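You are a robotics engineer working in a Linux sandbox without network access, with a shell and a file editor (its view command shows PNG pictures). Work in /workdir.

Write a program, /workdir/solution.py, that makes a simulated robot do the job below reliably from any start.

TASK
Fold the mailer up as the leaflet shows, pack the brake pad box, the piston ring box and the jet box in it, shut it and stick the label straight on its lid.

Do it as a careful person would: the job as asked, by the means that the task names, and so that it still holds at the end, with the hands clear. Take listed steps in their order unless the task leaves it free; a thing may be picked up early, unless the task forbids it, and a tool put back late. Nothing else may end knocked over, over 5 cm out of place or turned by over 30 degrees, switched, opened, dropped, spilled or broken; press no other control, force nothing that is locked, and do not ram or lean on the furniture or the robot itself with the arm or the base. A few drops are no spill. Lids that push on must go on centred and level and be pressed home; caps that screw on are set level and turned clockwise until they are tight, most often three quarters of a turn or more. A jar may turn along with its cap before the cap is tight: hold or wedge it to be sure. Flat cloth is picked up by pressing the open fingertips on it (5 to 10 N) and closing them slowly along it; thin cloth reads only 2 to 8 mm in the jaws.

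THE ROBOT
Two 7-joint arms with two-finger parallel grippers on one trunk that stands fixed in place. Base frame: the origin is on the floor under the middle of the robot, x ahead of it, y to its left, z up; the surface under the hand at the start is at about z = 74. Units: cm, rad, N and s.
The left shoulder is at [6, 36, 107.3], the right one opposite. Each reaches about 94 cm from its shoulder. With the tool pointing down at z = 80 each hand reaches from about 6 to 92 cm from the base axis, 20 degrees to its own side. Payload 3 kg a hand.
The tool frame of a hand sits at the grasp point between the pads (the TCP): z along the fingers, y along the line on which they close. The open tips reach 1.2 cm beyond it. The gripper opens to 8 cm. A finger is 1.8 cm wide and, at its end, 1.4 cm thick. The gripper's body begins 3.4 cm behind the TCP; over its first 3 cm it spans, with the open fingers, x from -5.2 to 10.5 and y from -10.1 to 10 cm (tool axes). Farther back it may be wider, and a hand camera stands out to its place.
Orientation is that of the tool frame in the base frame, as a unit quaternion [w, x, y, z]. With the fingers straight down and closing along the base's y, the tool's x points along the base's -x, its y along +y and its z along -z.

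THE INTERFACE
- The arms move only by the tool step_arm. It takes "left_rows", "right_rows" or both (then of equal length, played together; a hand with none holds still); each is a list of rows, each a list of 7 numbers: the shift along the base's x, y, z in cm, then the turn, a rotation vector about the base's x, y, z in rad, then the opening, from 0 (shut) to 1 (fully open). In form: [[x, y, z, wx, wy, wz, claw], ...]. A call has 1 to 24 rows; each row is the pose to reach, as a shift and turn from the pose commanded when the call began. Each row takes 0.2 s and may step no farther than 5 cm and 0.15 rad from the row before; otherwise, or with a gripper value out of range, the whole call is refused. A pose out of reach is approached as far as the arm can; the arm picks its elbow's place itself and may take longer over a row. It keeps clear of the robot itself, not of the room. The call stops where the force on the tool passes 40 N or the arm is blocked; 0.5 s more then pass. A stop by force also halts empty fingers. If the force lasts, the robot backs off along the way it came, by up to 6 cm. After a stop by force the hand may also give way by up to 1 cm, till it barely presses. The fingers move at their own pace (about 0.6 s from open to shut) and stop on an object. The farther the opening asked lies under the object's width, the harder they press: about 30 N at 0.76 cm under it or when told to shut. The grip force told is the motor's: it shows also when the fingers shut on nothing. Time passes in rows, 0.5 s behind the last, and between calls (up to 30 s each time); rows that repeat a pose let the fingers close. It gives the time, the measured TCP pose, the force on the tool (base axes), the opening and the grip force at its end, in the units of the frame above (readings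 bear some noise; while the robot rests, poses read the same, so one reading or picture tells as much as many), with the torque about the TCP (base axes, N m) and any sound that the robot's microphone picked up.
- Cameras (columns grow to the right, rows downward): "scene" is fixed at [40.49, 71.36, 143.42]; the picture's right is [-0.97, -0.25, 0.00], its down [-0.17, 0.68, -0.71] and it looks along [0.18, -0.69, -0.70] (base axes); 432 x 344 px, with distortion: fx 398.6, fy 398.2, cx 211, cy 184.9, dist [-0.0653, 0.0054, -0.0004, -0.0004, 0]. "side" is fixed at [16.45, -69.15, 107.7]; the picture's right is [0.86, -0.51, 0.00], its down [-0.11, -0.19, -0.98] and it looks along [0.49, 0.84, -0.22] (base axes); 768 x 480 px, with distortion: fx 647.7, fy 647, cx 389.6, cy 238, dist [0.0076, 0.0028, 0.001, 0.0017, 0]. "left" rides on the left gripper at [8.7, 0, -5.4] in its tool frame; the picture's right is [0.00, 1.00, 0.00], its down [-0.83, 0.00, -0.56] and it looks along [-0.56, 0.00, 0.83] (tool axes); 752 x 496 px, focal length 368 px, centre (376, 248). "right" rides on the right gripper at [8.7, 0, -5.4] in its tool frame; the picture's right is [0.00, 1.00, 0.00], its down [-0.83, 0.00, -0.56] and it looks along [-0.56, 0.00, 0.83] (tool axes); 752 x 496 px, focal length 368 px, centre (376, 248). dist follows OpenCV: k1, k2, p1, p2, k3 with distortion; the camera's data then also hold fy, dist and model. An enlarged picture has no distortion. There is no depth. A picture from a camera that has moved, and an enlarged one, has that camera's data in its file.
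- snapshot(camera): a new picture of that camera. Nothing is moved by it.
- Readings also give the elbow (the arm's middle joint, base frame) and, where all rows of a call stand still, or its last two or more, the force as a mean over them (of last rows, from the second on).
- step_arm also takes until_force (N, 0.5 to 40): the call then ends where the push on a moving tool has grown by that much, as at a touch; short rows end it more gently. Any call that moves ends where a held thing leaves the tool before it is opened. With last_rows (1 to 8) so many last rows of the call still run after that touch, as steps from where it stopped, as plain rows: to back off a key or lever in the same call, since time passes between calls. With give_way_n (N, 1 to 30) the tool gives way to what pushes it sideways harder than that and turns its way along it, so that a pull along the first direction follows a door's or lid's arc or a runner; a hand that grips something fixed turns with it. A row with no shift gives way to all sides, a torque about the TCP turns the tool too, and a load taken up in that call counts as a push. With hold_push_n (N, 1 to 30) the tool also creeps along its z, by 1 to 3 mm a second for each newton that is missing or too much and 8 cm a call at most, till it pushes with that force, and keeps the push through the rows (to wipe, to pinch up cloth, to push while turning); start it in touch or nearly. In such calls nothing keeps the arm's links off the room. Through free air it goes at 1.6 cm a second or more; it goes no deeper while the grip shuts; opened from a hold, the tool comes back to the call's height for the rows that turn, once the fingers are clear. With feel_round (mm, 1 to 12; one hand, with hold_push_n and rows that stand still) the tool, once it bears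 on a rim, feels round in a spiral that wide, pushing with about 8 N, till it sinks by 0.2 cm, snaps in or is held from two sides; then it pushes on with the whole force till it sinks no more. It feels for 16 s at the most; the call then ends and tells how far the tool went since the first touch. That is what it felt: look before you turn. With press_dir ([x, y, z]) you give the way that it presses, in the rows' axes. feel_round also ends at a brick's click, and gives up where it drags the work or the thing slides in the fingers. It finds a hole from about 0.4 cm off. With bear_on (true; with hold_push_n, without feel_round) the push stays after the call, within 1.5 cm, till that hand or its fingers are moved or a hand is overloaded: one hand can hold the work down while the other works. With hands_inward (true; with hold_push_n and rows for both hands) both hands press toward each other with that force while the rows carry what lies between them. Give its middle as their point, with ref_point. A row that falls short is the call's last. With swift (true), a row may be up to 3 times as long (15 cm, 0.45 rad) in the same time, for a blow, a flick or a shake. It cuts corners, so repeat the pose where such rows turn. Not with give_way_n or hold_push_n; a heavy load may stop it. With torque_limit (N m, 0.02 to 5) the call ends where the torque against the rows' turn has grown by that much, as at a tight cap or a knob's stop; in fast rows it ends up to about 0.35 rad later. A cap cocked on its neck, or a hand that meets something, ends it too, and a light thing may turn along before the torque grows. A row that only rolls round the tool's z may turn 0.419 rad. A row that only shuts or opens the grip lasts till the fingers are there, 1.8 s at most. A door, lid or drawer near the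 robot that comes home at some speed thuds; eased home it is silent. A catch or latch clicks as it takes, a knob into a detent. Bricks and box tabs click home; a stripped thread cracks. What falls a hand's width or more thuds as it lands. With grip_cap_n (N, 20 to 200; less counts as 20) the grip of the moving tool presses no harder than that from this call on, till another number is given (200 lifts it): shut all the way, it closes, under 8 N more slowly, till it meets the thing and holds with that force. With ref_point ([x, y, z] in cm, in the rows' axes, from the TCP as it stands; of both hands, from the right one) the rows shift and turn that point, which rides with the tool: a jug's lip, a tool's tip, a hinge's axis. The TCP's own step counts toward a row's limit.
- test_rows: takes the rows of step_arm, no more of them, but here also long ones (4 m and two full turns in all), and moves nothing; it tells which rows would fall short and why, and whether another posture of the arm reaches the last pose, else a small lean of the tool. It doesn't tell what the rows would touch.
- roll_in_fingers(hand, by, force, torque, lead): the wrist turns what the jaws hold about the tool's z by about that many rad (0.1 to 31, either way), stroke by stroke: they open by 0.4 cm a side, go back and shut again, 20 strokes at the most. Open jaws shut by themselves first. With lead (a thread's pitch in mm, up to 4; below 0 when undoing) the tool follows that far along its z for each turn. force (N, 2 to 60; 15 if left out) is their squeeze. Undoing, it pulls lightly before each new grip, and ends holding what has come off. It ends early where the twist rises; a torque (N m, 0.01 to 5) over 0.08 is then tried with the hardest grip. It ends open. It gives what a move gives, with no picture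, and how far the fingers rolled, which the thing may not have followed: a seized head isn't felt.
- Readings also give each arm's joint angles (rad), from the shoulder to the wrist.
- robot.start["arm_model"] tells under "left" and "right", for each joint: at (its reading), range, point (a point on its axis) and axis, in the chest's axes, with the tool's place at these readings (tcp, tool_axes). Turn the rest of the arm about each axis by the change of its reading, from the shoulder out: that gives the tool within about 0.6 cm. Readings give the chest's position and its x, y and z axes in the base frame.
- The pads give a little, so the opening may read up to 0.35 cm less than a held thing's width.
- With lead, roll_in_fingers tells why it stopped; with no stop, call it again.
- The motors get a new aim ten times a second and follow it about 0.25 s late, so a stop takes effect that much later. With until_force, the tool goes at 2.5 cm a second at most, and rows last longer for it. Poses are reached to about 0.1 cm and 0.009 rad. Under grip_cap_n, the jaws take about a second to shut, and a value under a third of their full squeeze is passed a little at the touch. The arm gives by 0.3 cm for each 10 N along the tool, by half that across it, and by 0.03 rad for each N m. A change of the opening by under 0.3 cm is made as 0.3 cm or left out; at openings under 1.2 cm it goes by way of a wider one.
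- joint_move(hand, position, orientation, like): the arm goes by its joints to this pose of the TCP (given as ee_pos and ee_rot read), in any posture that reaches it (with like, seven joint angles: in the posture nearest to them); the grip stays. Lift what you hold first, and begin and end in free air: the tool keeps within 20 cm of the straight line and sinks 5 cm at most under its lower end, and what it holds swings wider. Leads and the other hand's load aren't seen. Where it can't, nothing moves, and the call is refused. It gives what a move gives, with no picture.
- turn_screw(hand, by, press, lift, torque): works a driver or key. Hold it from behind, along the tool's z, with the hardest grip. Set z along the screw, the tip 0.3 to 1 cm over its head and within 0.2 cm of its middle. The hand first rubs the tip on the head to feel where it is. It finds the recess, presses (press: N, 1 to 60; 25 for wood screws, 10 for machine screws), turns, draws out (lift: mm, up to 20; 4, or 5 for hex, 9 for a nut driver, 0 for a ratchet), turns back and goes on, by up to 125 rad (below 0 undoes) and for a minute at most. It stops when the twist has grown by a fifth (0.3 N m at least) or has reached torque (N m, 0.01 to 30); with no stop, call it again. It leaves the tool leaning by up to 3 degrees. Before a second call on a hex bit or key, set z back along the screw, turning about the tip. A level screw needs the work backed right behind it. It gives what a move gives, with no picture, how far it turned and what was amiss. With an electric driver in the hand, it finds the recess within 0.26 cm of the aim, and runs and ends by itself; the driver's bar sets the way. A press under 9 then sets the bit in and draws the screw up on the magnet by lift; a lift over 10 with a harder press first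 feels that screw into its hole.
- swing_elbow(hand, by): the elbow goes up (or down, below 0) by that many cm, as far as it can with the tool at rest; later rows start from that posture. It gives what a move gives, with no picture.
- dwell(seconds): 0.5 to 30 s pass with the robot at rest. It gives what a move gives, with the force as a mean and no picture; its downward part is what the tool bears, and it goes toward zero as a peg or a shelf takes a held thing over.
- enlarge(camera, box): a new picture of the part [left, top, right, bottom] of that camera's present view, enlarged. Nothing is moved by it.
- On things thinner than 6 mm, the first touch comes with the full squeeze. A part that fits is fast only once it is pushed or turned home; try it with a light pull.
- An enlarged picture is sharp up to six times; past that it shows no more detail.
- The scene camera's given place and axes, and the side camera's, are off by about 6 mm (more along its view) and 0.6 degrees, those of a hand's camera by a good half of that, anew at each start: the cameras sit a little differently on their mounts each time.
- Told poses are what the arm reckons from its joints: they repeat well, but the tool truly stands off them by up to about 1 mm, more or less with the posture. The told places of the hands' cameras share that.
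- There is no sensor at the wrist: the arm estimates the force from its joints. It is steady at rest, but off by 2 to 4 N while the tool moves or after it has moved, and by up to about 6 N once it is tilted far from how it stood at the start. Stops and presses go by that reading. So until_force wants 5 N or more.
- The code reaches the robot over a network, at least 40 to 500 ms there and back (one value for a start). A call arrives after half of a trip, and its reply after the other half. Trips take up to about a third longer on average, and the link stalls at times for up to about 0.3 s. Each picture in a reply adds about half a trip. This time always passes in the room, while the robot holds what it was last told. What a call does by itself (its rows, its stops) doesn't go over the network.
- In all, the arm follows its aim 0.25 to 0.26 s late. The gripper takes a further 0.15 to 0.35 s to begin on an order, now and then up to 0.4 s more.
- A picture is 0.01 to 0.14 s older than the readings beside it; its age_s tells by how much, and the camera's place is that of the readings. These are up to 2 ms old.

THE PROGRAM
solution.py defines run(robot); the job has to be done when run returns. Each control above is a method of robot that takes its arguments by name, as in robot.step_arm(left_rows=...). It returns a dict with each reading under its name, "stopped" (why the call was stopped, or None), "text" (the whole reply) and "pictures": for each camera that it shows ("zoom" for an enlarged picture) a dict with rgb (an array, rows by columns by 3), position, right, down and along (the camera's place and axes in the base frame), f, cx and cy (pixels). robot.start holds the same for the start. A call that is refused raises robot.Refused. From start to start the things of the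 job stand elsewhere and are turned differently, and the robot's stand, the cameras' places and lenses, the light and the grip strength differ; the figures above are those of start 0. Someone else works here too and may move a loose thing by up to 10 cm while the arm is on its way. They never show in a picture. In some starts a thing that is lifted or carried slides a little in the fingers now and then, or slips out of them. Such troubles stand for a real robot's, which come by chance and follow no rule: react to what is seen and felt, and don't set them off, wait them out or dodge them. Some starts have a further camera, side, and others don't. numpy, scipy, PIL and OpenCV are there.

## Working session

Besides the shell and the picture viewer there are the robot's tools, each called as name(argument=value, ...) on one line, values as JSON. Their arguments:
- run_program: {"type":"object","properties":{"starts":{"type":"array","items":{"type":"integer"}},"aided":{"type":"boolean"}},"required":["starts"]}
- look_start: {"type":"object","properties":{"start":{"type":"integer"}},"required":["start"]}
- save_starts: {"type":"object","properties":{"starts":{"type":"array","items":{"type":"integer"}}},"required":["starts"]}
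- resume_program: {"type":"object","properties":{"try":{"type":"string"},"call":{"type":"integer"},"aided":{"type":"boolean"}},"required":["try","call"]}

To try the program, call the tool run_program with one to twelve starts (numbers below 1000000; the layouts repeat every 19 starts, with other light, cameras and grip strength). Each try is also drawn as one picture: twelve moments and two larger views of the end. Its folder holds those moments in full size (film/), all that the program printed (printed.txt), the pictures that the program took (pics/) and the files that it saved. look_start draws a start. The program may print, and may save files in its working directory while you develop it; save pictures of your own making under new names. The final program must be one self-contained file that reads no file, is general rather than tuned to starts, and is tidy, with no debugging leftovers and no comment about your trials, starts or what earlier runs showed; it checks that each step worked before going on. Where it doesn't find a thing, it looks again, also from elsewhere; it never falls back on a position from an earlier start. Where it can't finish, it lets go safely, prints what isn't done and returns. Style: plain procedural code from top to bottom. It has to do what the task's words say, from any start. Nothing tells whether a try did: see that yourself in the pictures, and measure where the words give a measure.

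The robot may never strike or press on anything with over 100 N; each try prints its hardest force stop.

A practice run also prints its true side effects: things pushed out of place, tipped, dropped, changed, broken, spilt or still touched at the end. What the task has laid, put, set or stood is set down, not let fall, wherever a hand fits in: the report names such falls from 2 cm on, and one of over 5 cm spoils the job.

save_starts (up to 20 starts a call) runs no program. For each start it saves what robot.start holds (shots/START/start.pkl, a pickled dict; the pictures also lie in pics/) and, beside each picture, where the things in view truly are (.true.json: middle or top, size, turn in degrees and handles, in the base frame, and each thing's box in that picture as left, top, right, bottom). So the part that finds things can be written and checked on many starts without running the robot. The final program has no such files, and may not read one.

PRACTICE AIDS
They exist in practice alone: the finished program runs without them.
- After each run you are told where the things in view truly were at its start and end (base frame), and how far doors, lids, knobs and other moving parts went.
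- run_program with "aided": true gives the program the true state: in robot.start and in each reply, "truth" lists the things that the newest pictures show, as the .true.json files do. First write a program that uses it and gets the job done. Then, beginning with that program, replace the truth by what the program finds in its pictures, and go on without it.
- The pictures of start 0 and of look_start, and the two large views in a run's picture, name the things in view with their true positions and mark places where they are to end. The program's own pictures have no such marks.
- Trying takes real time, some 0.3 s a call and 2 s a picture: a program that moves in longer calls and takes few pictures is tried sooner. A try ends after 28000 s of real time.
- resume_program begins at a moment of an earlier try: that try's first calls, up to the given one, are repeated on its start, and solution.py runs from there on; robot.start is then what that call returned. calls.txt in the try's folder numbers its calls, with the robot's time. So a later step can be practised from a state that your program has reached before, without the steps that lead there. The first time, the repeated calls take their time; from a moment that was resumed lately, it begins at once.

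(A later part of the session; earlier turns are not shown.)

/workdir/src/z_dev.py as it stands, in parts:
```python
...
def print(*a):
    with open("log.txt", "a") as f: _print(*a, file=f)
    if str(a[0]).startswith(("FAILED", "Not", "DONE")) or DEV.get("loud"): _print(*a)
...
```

```bash
cd /workdir; for s in 3 9; do echo == $s; cut -c1-330 runs/049_start$s/log.txt | tail -7; done; echo == 7; cut -c1-200 runs/049_start7/log.txt | tail -32
```

```text
== 3
[26] blank:  M=[-0.  -0.   0.1 -0.2  0. ] | L[0 1 2] 8.00 R[-6 -4 13] 8.00 share=1.0
[29] blank:  M=[-0.  -0.   0.1  0.2  0. ] | L[0 1 2] 8.00 R[ 4 -2  8] 8.00 share=1.0
[32] blank:  M=[ 0.  -0.   0.1  0.4  0. ] | L[0 1 2] 8.00 R[ 7 -2 10] 8.00 share=1.0
[39] pinch the front wall: F=58 M=[ 0.1  0.1  0.2 -1.6  0. ] | L[ 0 -2 -1] 0.32 R[ 1  0 12] 8.00
  #50  left hand out of reach, approached as far as the arm can: row 15 (row 15: the arm would meet the other arm; short by 1.3 cm and 0.0 rad)
FAILED in crease_back_wall a hand could not go its way [719, 543]
[51] failed: B=65 F=43 M=[14.   0.6  5.8 -2.  65. ] | L[-8 11 11] 0.51 R[-2  1  3] 0.00
== 9
[11] survey:  M=[ 0.  -0.1  0.   0.1  0. ] | L[-1  1 -1] 8.00 R[0 0 2] 8.00 share=1.0 contrast=0.11 edge=25.6
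[17] label:  M=[ 0.  -0.1  0.   0.1  0. ] | L[ 0 -1  0] 8.00 R[ 0 -2  0] 8.00 xy=[ 52.8 -18.5] yaw=-21.22 share=0.79
[21] blank:  M=[0.  0.  0.  0.2 0. ] | L[0 0 0] 8.00 R[ 0 -1  0] 8.00 share=0.85
[26] blank:  M=[0.  0.  0.  0.2 0. ] | L[-4  1 16] 7.98 R[ 0 -1  0] 8.00 share=0.91
  #28  right hand out of reach, approached as far as the arm can: row 4 (row 4: the arm would meet the robot's body; short by 0.7 cm and 0.0 rad)
FAILED in take_front_wall a hand could not go its way [691, 543]
[29] failed:  M=[0.  0.  0.  0.2 0. ] | L[-4  0 15] 7.98 R[0 0 0] 8.00
== 7
[205] pressed: Li=100 Lt=80 Ri=100 Rt=79 M=[ 0.1 -0.1  0.1  0.1  0. ] | L[-5  1  9] 1.01 R[ 0  2 -3] 0.29
[209] off: Li=99 Lt=80 Ri=100 Rt=79 M=[ 0.1 -0.1  0.1  0.1  0. ] | L[-1  0 -1] 3.49 R[ 0  0 -3] 0.29
[215] chosen: Ri=100 Rt=79 M=[ 0.1 -0.1  0.   0.1  0. ] | L[-1  1 -1] 7.99 R[1 1 0] 7.99 room=1.2 leaf=3915
[221] hover: Ri=100 Rt=79 M=[ 0.1 -0.1  0.   0.1  0. ] | L[0 1 0] 7.99 R[0 0 0] 7.99 xy=[83.6 27.7] yaw=86.6 misfit=0.03
[231] lowered: B=88 Li=99 Ri=100 Rt=79 M=[-0.  -0.1  0.   0.2  0. ] | L[0 2 1] 5.08 R[1 1 1] 7.99
[239] chosen: Ri=100 Rt=79 M=[-0.  -0.2  0.   0.2  0. ] | L[-1  0 -1] 7.99 R[0 1 0] 7.99 room=1.1 leaf=3915
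[245] hover: B=88 Li=99 Lt=80 Rt=79 M=[-0.  -0.2  0.   0.2  0. ] | L[0 2 0] 7.99 R[0 3 1] 7.99 xy=[71.8 19.1] yaw=85.59 misfit=0.14
[255] lowered: B=88 Li=99 Ri=100 Rt=79 M=[-0.  -0.1  0.   0.1  0. ] | L[0 3 1] 6.44 R[-1  2  0] 7.99
[263] chosen: Ri=100 Rt=79 M=[-0.1 -0.2  0.   0.2  0. ] | L[ 0  0 -2] 7.99 R[-1  1  1] 7.99 room=1.19 leaf=3915
[269] hover: Li=99 Lt=80 Ri=100 Rt=79 M=[-0.1 -0.2  0.   0.2  0. ] | L[-1  2  1] 7.99 R[-1  2  0] 7.99 xy=[71.5 26.3] yaw=-6.89 misfit=0.02
[279] lowered: B=88 Li=99 Lt=80 Ri=100 M=[-0.  -0.1  0.   0.1  0. ] | L[0 2 2] 4.90 R[0 2 1] 7.99
[289] pinch a side wall: B=88 Li=99 Ri=101 Rt=80 M=[-0.2  0.1  0.   0.1  0. ] | L[ 0  0 -1] 7.99 R[0 0 0] 0.94
[298] pinch a wing: Lw=172 Lt=80 Ri=102 Rt=79 M=[-0.2  0.1  0.1  0.1  0. ] | L[-5  5  2] 0.65 R[ 0 -1 -1] 0.94
[301] off: Lw=172 Lt=80 Ri=100 Rt=79 M=[-0.1 -0.   0.   0.1  0. ] | L[-4  4  2] 0.65 R[ 2 -1 -1] 3.53
[311] pinch a wing: Li=99 Lw=172 Lt=80 Ri=100 Rw=172 Rt=80 M=[ 0.1 -0.   0.1  0.1  0. ] | L[-2  4  0] 0.58 R[ 2 -5  0] 0.65
[316] wing set: B=89 Lw=104 Ri=100 Rw=172 Rt=80 M=[ 0.3  0.3  0.  -1.9  0. ] | L[ 0  1 -1] 7.96 R[ 0 -2 -1] 0.61
[321] flap 110: B=89 Lw=103 Lt=80 Ri=99 Rw=172 Rt=80 flap=105 M=[0.1 0.2 0.  0.1 0. ] | L[0 1 2] 5.15 R[-1 -6  0] 0.58
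[326] wing set: B=89 Li=99 Lw=103 Lt=80 Rw=104 Rt=80 flap=106 M=[ 0.2  0.3  0.  -0.9  0. ] | L[-3  1  4] 5.15 R[2 0 0] 7.96
[329] lid 58: B=91 Li=99 Lw=103 Lt=80 lid=56 Rw=103 flap=113 M=[0.4 0.3 0.  0.1 0. ] | L[0 3 4] 4.57 R[1 0 0] 7.96
[331] lid 66: B=91 Li=99 Lw=103 Lt=80 lid=65 Rw=103 flap=111 M=[0.6 0.2 0.  0.1 0. ] | L[-2  2  3] 4.54 R[1 0 0] 7.96
[335] lid down: F=88 Li=99 Lw=103 Lt=80 lid=84 Rw=103 Rt=80 flap=95 M=[-0.2  0.2  0.   0.1  0. ] | L[-2  1  5] 6.19 R[1 0 0] 7.96 z=8.24
[339] lid free: F=88 Li=99 Lw=103 Lt=80 lid=83 Rw=103 Rt=80 flap=95 M=[-0.2  0.2  0.   0.1  0. ] | L[ 0  2 -4] 6.19 R[ 1  0 -1] 7.96
[348] label: Li=99 Lw=103 Lt=80 lid=83 M=[-1.1 -0.2  0.   0.4  0. ] | L[-1  0 -2] 7.99 R[ 0 -1  0] 7.96 xy=[ 73.3 -24.6] yaw=-8.66 share=0.98
[362] label pinned: B=91 F=88 lid=83 Ri=99 Rw=103 Rt=80 flap=96 M=[-1.1 -0.2  0.   0.4  0. ] | L[-3  2  6] 1.48 R[2 4 2] 0.04
[375] pressed: B=91 F=88 Lw=103 lid=83 Ri=99 Rw=103 Rt=80 flap=96 M=[-1.6 -0.3  0.  -0.6  0. ] | L[-3  1  7] 0.00 R[ 0 -1 -1] 7.99
[382] pressed: B=91 F=88 Lw=103 lid=84 Ri=99 Rw=103 Rt=80 flap=95 M=[-1.6 -0.3  0.  -0.6  0. ] | L[-3  4  8] 2.81 R[ 0 -1  0] 7.99
[389] pressed: B=90 F=88 Lw=103 lid=84 Ri=99 Rw=103 Rt=80 flap=95 M=[-1.6 -0.3  0.  -0.6  0. ] | L[-3  4  8] 0.00 R[ 0 -1  1] 7.99
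[396] pressed: B=90 F=88 Lw=103 lid=84 Ri=99 Rw=103 Rt=80 flap=95 M=[-1.6 -0.3  0.  -0.6  0. ] | L[-2  3  5] 2.81 R[0 0 1] 7.99
[403] pressed: B=90 F=88 lid=84 Ri=99 Rw=103 Rt=80 flap=95 M=[-1.6 -0.3  0.  -0.6  0. ] | L[-3  4 10] 0.00 R[0 1 1] 7.99
[410] pressed: B=90 F=88 Lw=103 lid=84 Ri=99 Rw=103 Rt=80 flap=94 M=[-1.6 -0.3  0.  -0.6  0. ] | L[-2  4  8] 2.81 R[-1  1  1] 7.99
[415] label on lid: F=88 Lw=103 lid=84 Ri=99 Rw=103 Rt=80 flap=94 M=[-0.7 -0.2  0.  -0.   0. ] | L[-2  0 -2] 7.99 R[-1  1  0] 7.99 xy=[ 1. -2.] yaw=-1.12 share=0.61
DONE 416
```

```bash
cd /workdir && ls runs/049_start3/film runs/049_start9/film | tr '\n' ' '; python3 - <<'E'
import cv2,numpy as np,glob
I=[cv2.imread(sorted(glob.glob(f'runs/049_start{s}/film/*'))[-1]) for s in (3,9)]
print([i.shape for i in I]); h=520
cv2.imwrite('v/bv.jpg',np.hstack([cv2.resize(i,(int(i.shape[1]*h/i.shape[0]),h)) for i in I]))
E
```

```text
runs/049_start3/film: 00_0s.png 01_6s.png 02_13s.png 03_18s.png 04_25s.png 05_31s.png 06_31s.png 07_38s.png 08_44s.png 09_49s.png 10_56s.png 11_60s.png  runs/049_start9/film: 00_0s.png 01_8s.png 02_8s.png 03_16s.png 04_16s.png 05_21s.png 06_21s.png 07_27s.png 08_27s.png 09_32s.png 10_32s.png 11_37s.png [(400, 640, 3), (400, 640, 3)]
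```

View /workdir/runs/049_start3/film.png

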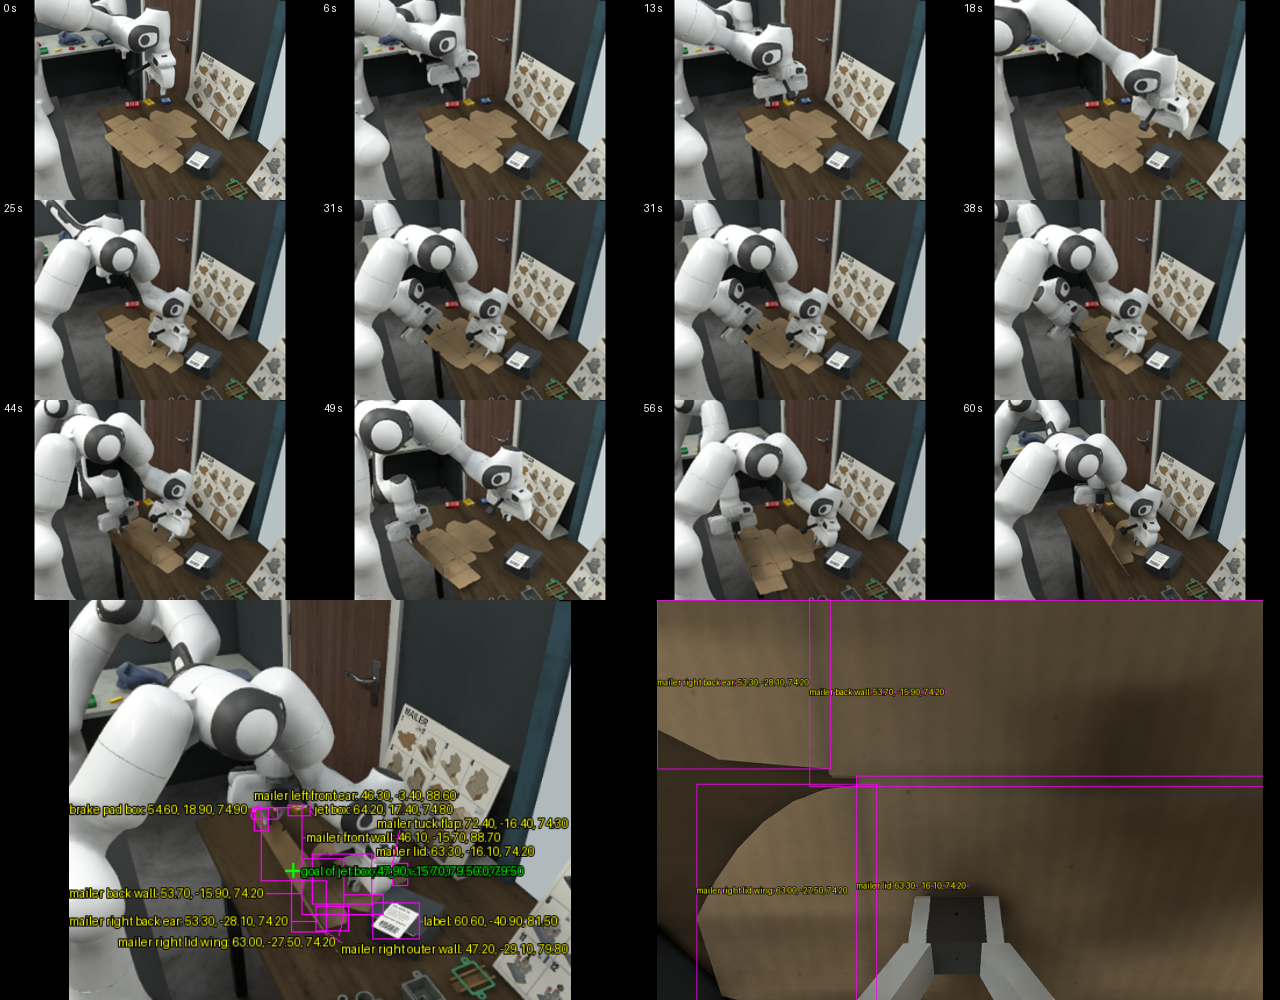

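View /workdir/v/bv.jpg

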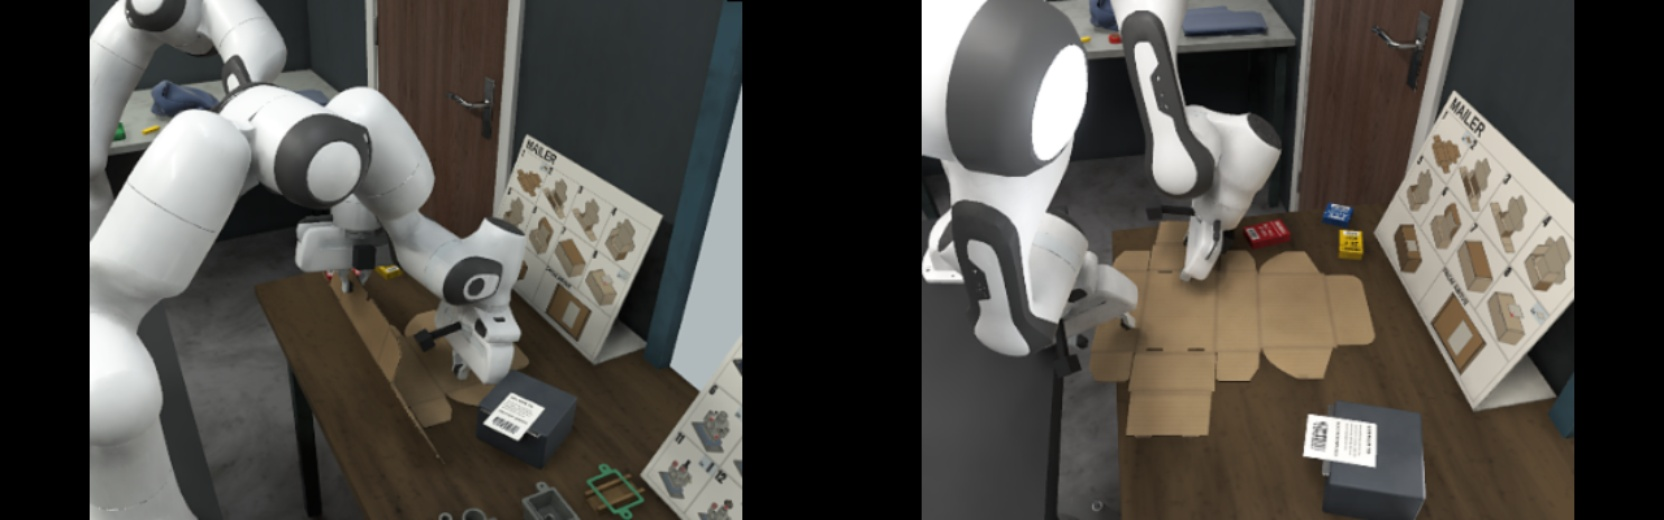

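```bash
cd /workdir && ls && wc -l src/* && cat build.py && cat src/a_geom.py src/c_motion.py
```

```text
build.py
chk.py
e1.py
geo.py
lay.pkl
lib0.py
load.py
mont.py
ortho.py
pics
runs
shots
solution.py
src
start0
summ.py
t_box.py
t_chk.py
t_col.py
t_draw.py
t_lay.py
t_leaf.py
t_leaf2.py
t_leaf3.py
t_left.py
t_mail.py
t_pack.py
t_place.py
t_shift.py
t_shut.py
t_vis.py
v
vis0.py
  167 src/a_geom.py
  172 src/b_vision.py
  113 src/b_vision2.py
   99 src/c_motion.py
  413 src/d_fold.py
  172 src/e_pack.py
   95 src/f_shut.py
   73 src/g_label.py
    5 src/x_exp.py
   80 src/z_dev.py
 1389 total
import sys,glob,pickle,base64,zlib
# usage: build.py "stage1;stage2" [try ck] [opts]
ALL='survey;locate_label;drag_to_edge;take_front_wall;crease_back_wall;fold_ears;raise_side_wall(RIGHT);roll_side_wall(RIGHT);let_go_of_wall(RIGHT);hold_front_wall(RIGHT);release_back_wall(LEFT);raise_side_wall(LEFT);roll_side_wall(LEFT);let_go_of_wall(LEFT);let_go_of_front_wall(RIGHT);pack;hold_side_wall(RIGHT);fold_wing(LEFT);let_go_of_wall(RIGHT) ;fold_wing(RIGHT);release_wing(LEFT);fold_flap(LEFT);release_wing(RIGHT);lower_lid(LEFT);push_lid_down(LEFT);look_into_mailer(LEFT);go({LEFT:park(LEFT)});locate_label( );take_label;lay_label;press_label;check_label'.split(';')
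def expand(t):
    if '..' not in t: return [t]
    a,b=t.split('..'); return ALL[ALL.index(a) if a else 0:ALL.index(b)+1 if b else None]
stages=[x for t in sys.argv[1].split(';') for x in expand(t)]; res=''; opts='{}'
rest=sys.argv[2:]
if rest and rest[-1].startswith('{'): opts=rest.pop()
if rest:
    raw=open(f'runs/{rest[0]}/ck_{rest[1]}.pkl','rb').read(); res=base64.b64encode(zlib.compress(raw)).decode(); print('resume',rest[0],'call',pickle.loads(raw)['n'])
src=''.join(open(f).read() for f in sorted(glob.glob('src/[a-x]_*.py')))+open('src/z_dev.py').read()
src+=f'\nSTAGES={stages!r}\nRESUME={res!r}\nOPTS={opts}\n'
compile(src,'solution.py','exec'); open('solution.py','w').write(src)
"""Fold a mailer from its flat blank, pack three boxes, shut it and label it."""
import re

import cv2
import numpy as np
from scipy.optimize import least_squares
from scipy.signal import fftconvolve
from scipy.spatial.transform import Rotation

LEFT, RIGHT = 1, -1
NAME = {LEFT: "left", RIGHT: "right"}
X, Y, Z = np.eye(3)
CARD = 0.3
TIP = 1.2
FINGER = 1.4


# ---------------------------------------------------------------- geometry

def vec(*values):
    return np.array(values, float)


def unit(v):
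    return np.asarray(v, float) / np.linalg.norm(v)


def sin(degrees):
    return np.sin(np.radians(degrees))


def cos(degrees):
    return np.cos(np.radians(degrees))


def wrap(degrees, period=360):
    return (degrees + period / 2) % period - period / 2


def pose(place=(0, 0, 0), rotation=np.eye(3)):
    frame = np.eye(4)
    frame[:3, :3], frame[:3, 3] = rotation, place
    return frame


def shift(x, y, z):
    return pose((x, y, z))


def turn(axis, degrees, point=(0, 0, 0)):
    """A turn about the axis through a point."""
    rotation = cv2.Rodrigues(unit(axis) * np.radians(degrees))[0]
    return pose(point - rotation @ point, rotation)


def upright(x, y, z, yaw):
    return shift(x, y, z) @ turn(Z, yaw)


def yaw_of(frame):
    return np.degrees(np.arctan2(frame[1, 0], frame[0, 0]))


def inverse(frame):
    return pose(-frame[:3, :3].T @ frame[:3, 3], frame[:3, :3].T)


def apply(frame, points):
    return np.asarray(points, float) @ frame[:3, :3].T + frame[:3, 3]


def tool(place, fingers, camera):
    """A hand pose from the way its fingers point and the side its camera is on."""
    z = unit(fingers)
    x = unit(camera - z * (z @ camera))
    return pose(place, np.stack([x, np.cross(z, x), z], 1))


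def difference(a, b):
    """The shift and the rotation vector that lead from pose a to pose b."""
    return b[:3, 3] - a[:3, 3], Rotation.from_matrix(b[:3, :3] @ a[:3, :3].T).as_rotvec()


def attitude(frame):
    """A hand's swing from straight down and its roll from having the camera toward the robot."""
    axis = np.cross(-Z, frame[:3, 2])
    swing = axis / (np.linalg.norm(axis) + 1e-9) * np.arccos(np.clip(-frame[2, 2], -1, 1))
    camera = cv2.Rodrigues(swing)[0].T @ frame[:3, 0]
    return vec(*swing[:2], np.arctan2(camera[1], -camera[0]))


def between(a, b, share):
    """A pose on the way from one hand pose to another; the wrist never rolls through its dead zone."""
    x, y, roll = attitude(a) + share * (attitude(b) - attitude(a))
    rotation = cv2.Rodrigues(vec(x, y, 0))[0] @ tool(Z, -Z, vec(-np.cos(roll), np.sin(roll), 0))[:3, :3]
    return pose(a[:3, 3] + share * (b[:3, 3] - a[:3, 3]), rotation)


# ---------------------------------------------------------------- the mailer
# Its frame lies on the table under the middle of the base: x runs toward the
# lid, y to the left. Each panel has a parent, a point on its crease, the way it
# leads off from that crease, and its cut edges on the flat blank.

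HALF_DEPTH, HALF_WIDTH = 6.13, 9.85
WALL, WALL_TOP, INNER_WALL = 7.07, 0.69, 6.84
EAR_Y, WING_Y = 9.5, 8.67
LID_X, FLAP_X = 13.24, 25.23


def make_panels():
    panels = {"base": (None, None, None, [])}

    def add(name, parent, crease, way, *edges):
        panels[name] = (parent, vec(*crease, CARD / 2), vec(*way, 0), [np.array(e, float) for e in edges])

    add("front", "base", (-HALF_DEPTH, 0), (-1, 0), [(-13.2, 9.5), (-13.2, 1.1)], [(-13.2, -1.1), (-13.2, -9.5)])
    add("back", "base", (HALF_DEPTH, 0), (1, 0))
    add("lid", "back", (LID_X, 0), (1, 0))
    corner = [(FLAP_X, 8.2), (29.7, 8.2), (30.7, 7.93), (31.43, 7.2), (31.7, 6.2)]
    add("flap", "lid", (FLAP_X, 0), (1, 0), [(x, -y) for x, y in corner] + corner[::-1])
    ear = [(13.05, 9.5), (12.87, 12.6), (11.5, 15.2), (6.8, 15.2)]
    wing = [(24.6, WING_Y), (22.42, 14.83), (18.5, 14.83), (16.4, 13.3), (14.8, 11.8), (13.98, 10.5), (13.58, 9.2)]
    for side in (LEFT, RIGHT):
        def line(points, end=1):
            return [(end * x, side * y) for x, y in points][::side * end]

        add(("front ear", side), "front", (0, side * EAR_Y), (0, side), line(ear, -1))
        add(("back ear", side), "back", (0, side * EAR_Y), (0, side), line(ear))
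        add(("wing", side), "lid", (0, side * WING_Y), (0, side), line(wing))
        outer = [(6.28, 15.2), (6.28, 16.92)]
        add(("outer", side), "base", (0, side * HALF_WIDTH), (0, side), line(outer), line(outer, -1))
        add(("top", side), ("outer", side), (0, side * 16.92), (0, side))
        add(("inner", side), ("top", side), (0, side * 17.61), (0, side),
            line([(5.9, 17.61), (5.6, 24.45), (4.6, 24.45)]), line([(1.9, 24.45), (-1.9, 24.45)]),
            line([(5.9, 17.61), (5.6, 24.45), (4.6, 24.45)], -1))
    return panels


PANELS = make_panels()


def panel_pose(name, folds):
    """Where a panel lies when the creases stand at the given angles."""
    parent, crease, way, _ = PANELS[name]
    if parent is None:
        return np.eye(4)
    above = panel_pose(parent, folds)
    return above @ turn(np.cross(way, Z), folds[name], crease) if folds.get(name) else above


def edge_points(lines, height, spacing=0.5):
    """Points along lines that run anticlockwise round a shape, and their directions."""
    points, ways = [], []
    for line in lines:
        for a, b in zip(line[:-1], line[1:]):
            length = np.linalg.norm(b - a)
            count = max(1, int(length / spacing))
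            points += [(*(a + (b - a) * (i + 0.5) / count), height) for i in range(count)]
            ways += [(*((b - a) / length), 0)] * count
    return np.array(points), np.array(ways)


BLANK_OUTLINE = edge_points([line for panel in PANELS.values() for line in panel[3]], CARD)


def side_outline(*sides):
    return edge_points([line for part in ("outer", "inner") for side in sides for line in PANELS[part, side][3]], CARD)


# ---------------------------------------------------------------- moving

class Failed(Exception):
    """A step could not be finished."""


state = {}
aim, jaws = {}, {}


def measured(hand):
    w, x, y, z = state["reply"][NAME[hand] + "_ee_rot"]
    return pose(state["reply"][NAME[hand] + "_ee_pos"], Rotation.from_quat([x, y, z, w]).as_matrix())


def opening(hand):
    return state["reply"][NAME[hand] + "_opening"]


def force(hand):
    return np.array(state["reply"][NAME[hand] + "_contact_force"], float)


def begin(robot):
    state.update(robot=robot, reply=robot.dwell(seconds=0.5), sounds="")
    for hand in (LEFT, RIGHT):
        aim[hand], jaws[hand] = measured(hand), min(8.0, opening(hand))


def wait(seconds):
    state["reply"] = state["robot"].dwell(seconds=seconds)


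def plan_rows(ways, step, spin):
    """Cut the hands' ways, lists of poses or of (pose, jaw width), into equally many short rows."""
    stops = {}
    for hand, way in ways.items():
        stops[hand] = [(aim[hand], jaws[hand])]
        for stop in way if isinstance(way, list) else [way]:
            target, width = stop if isinstance(stop, tuple) else (stop, stops[hand][-1][1])
            stops[hand].append((stops[hand][-1][0] if target is None else target, width))
    longest = max(map(len, stops.values()))
    rows = {hand: [] for hand in ways}
    for i in range(1, longest):
        legs = {hand: (way[min(i, len(way)) - 1], way[min(i, len(way) - 1)]) for hand, way in stops.items()}
        sizes = [4 * np.linalg.norm(difference(between(a[0], b[0], k / 4), between(a[0], b[0], (k + 1) / 4)), axis=1)
                 / (step, spin) for a, b in legs.values() for k in range(4)]
        count = max(1, int(np.ceil(np.max(sizes) - 1e-6)))
        for hand, (a, b) in legs.items():
            rows[hand] += [(between(a[0], b[0], (k + 1) / count), b[1]) for k in range(count)]
    return rows


def relative_rows(hand, rows):
    return [[*map(float, np.concatenate(difference(aim[hand], target))), float(np.clip(width / 8, 0, 1))]
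            for target, width in rows]


def move(ways, step=4.0, spin=0.13, slack=1.2, carrying=False, **options):
    """Move one hand or both along their ways. False where something stopped them or they fell short."""
    rows = plan_rows(ways, step, spin)
    total, done = len(next(iter(rows.values()))), 0
    while done < total:
        part = {hand: rows[hand][done:done + min(24, int(2.6 / spin))] for hand in rows}
        reply = state["reply"] = state["robot"].step_arm(
            **{NAME[hand] + "_rows": relative_rows(hand, part[hand]) for hand in part}, **options)
        state["sounds"] += reply["text"]
        stopped = reply["stopped"] or ""
        row = re.search(r"row (\d+)", stopped)
        count = min(int(row.group(1)) if row else 24, len(next(iter(part.values()))))
        short = False
        for hand in part:
            aim[hand], jaws[hand] = part[hand][count - 1]
            off, askew = np.linalg.norm(difference(aim[hand], measured(hand)), axis=1)
            if stopped or off > slack or askew > slack / 10:
                aim[hand], short = measured(hand), True
        if short and (carrying or "held thing" not in stopped):
            return False
        done += count
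        if short:
            rows = {hand: rows[hand][:done] + bridge + rows[hand][done:]
                    for hand, bridge in plan_rows({hand: part[hand][count - 1] for hand in part}, step, spin).items()}
            total = len(next(iter(rows.values())))
    return True


def go(ways, **options):
    if not move(ways, **options):
        raise Failed("a hand could not go its way")


def set_jaws(hand, width, **options):
    move({hand: [(None, width)] * 2}, **options)


def look(hand):
    return make_view(hand, state["robot"].snapshot(camera=NAME[hand])["pictures"][NAME[hand]])
```

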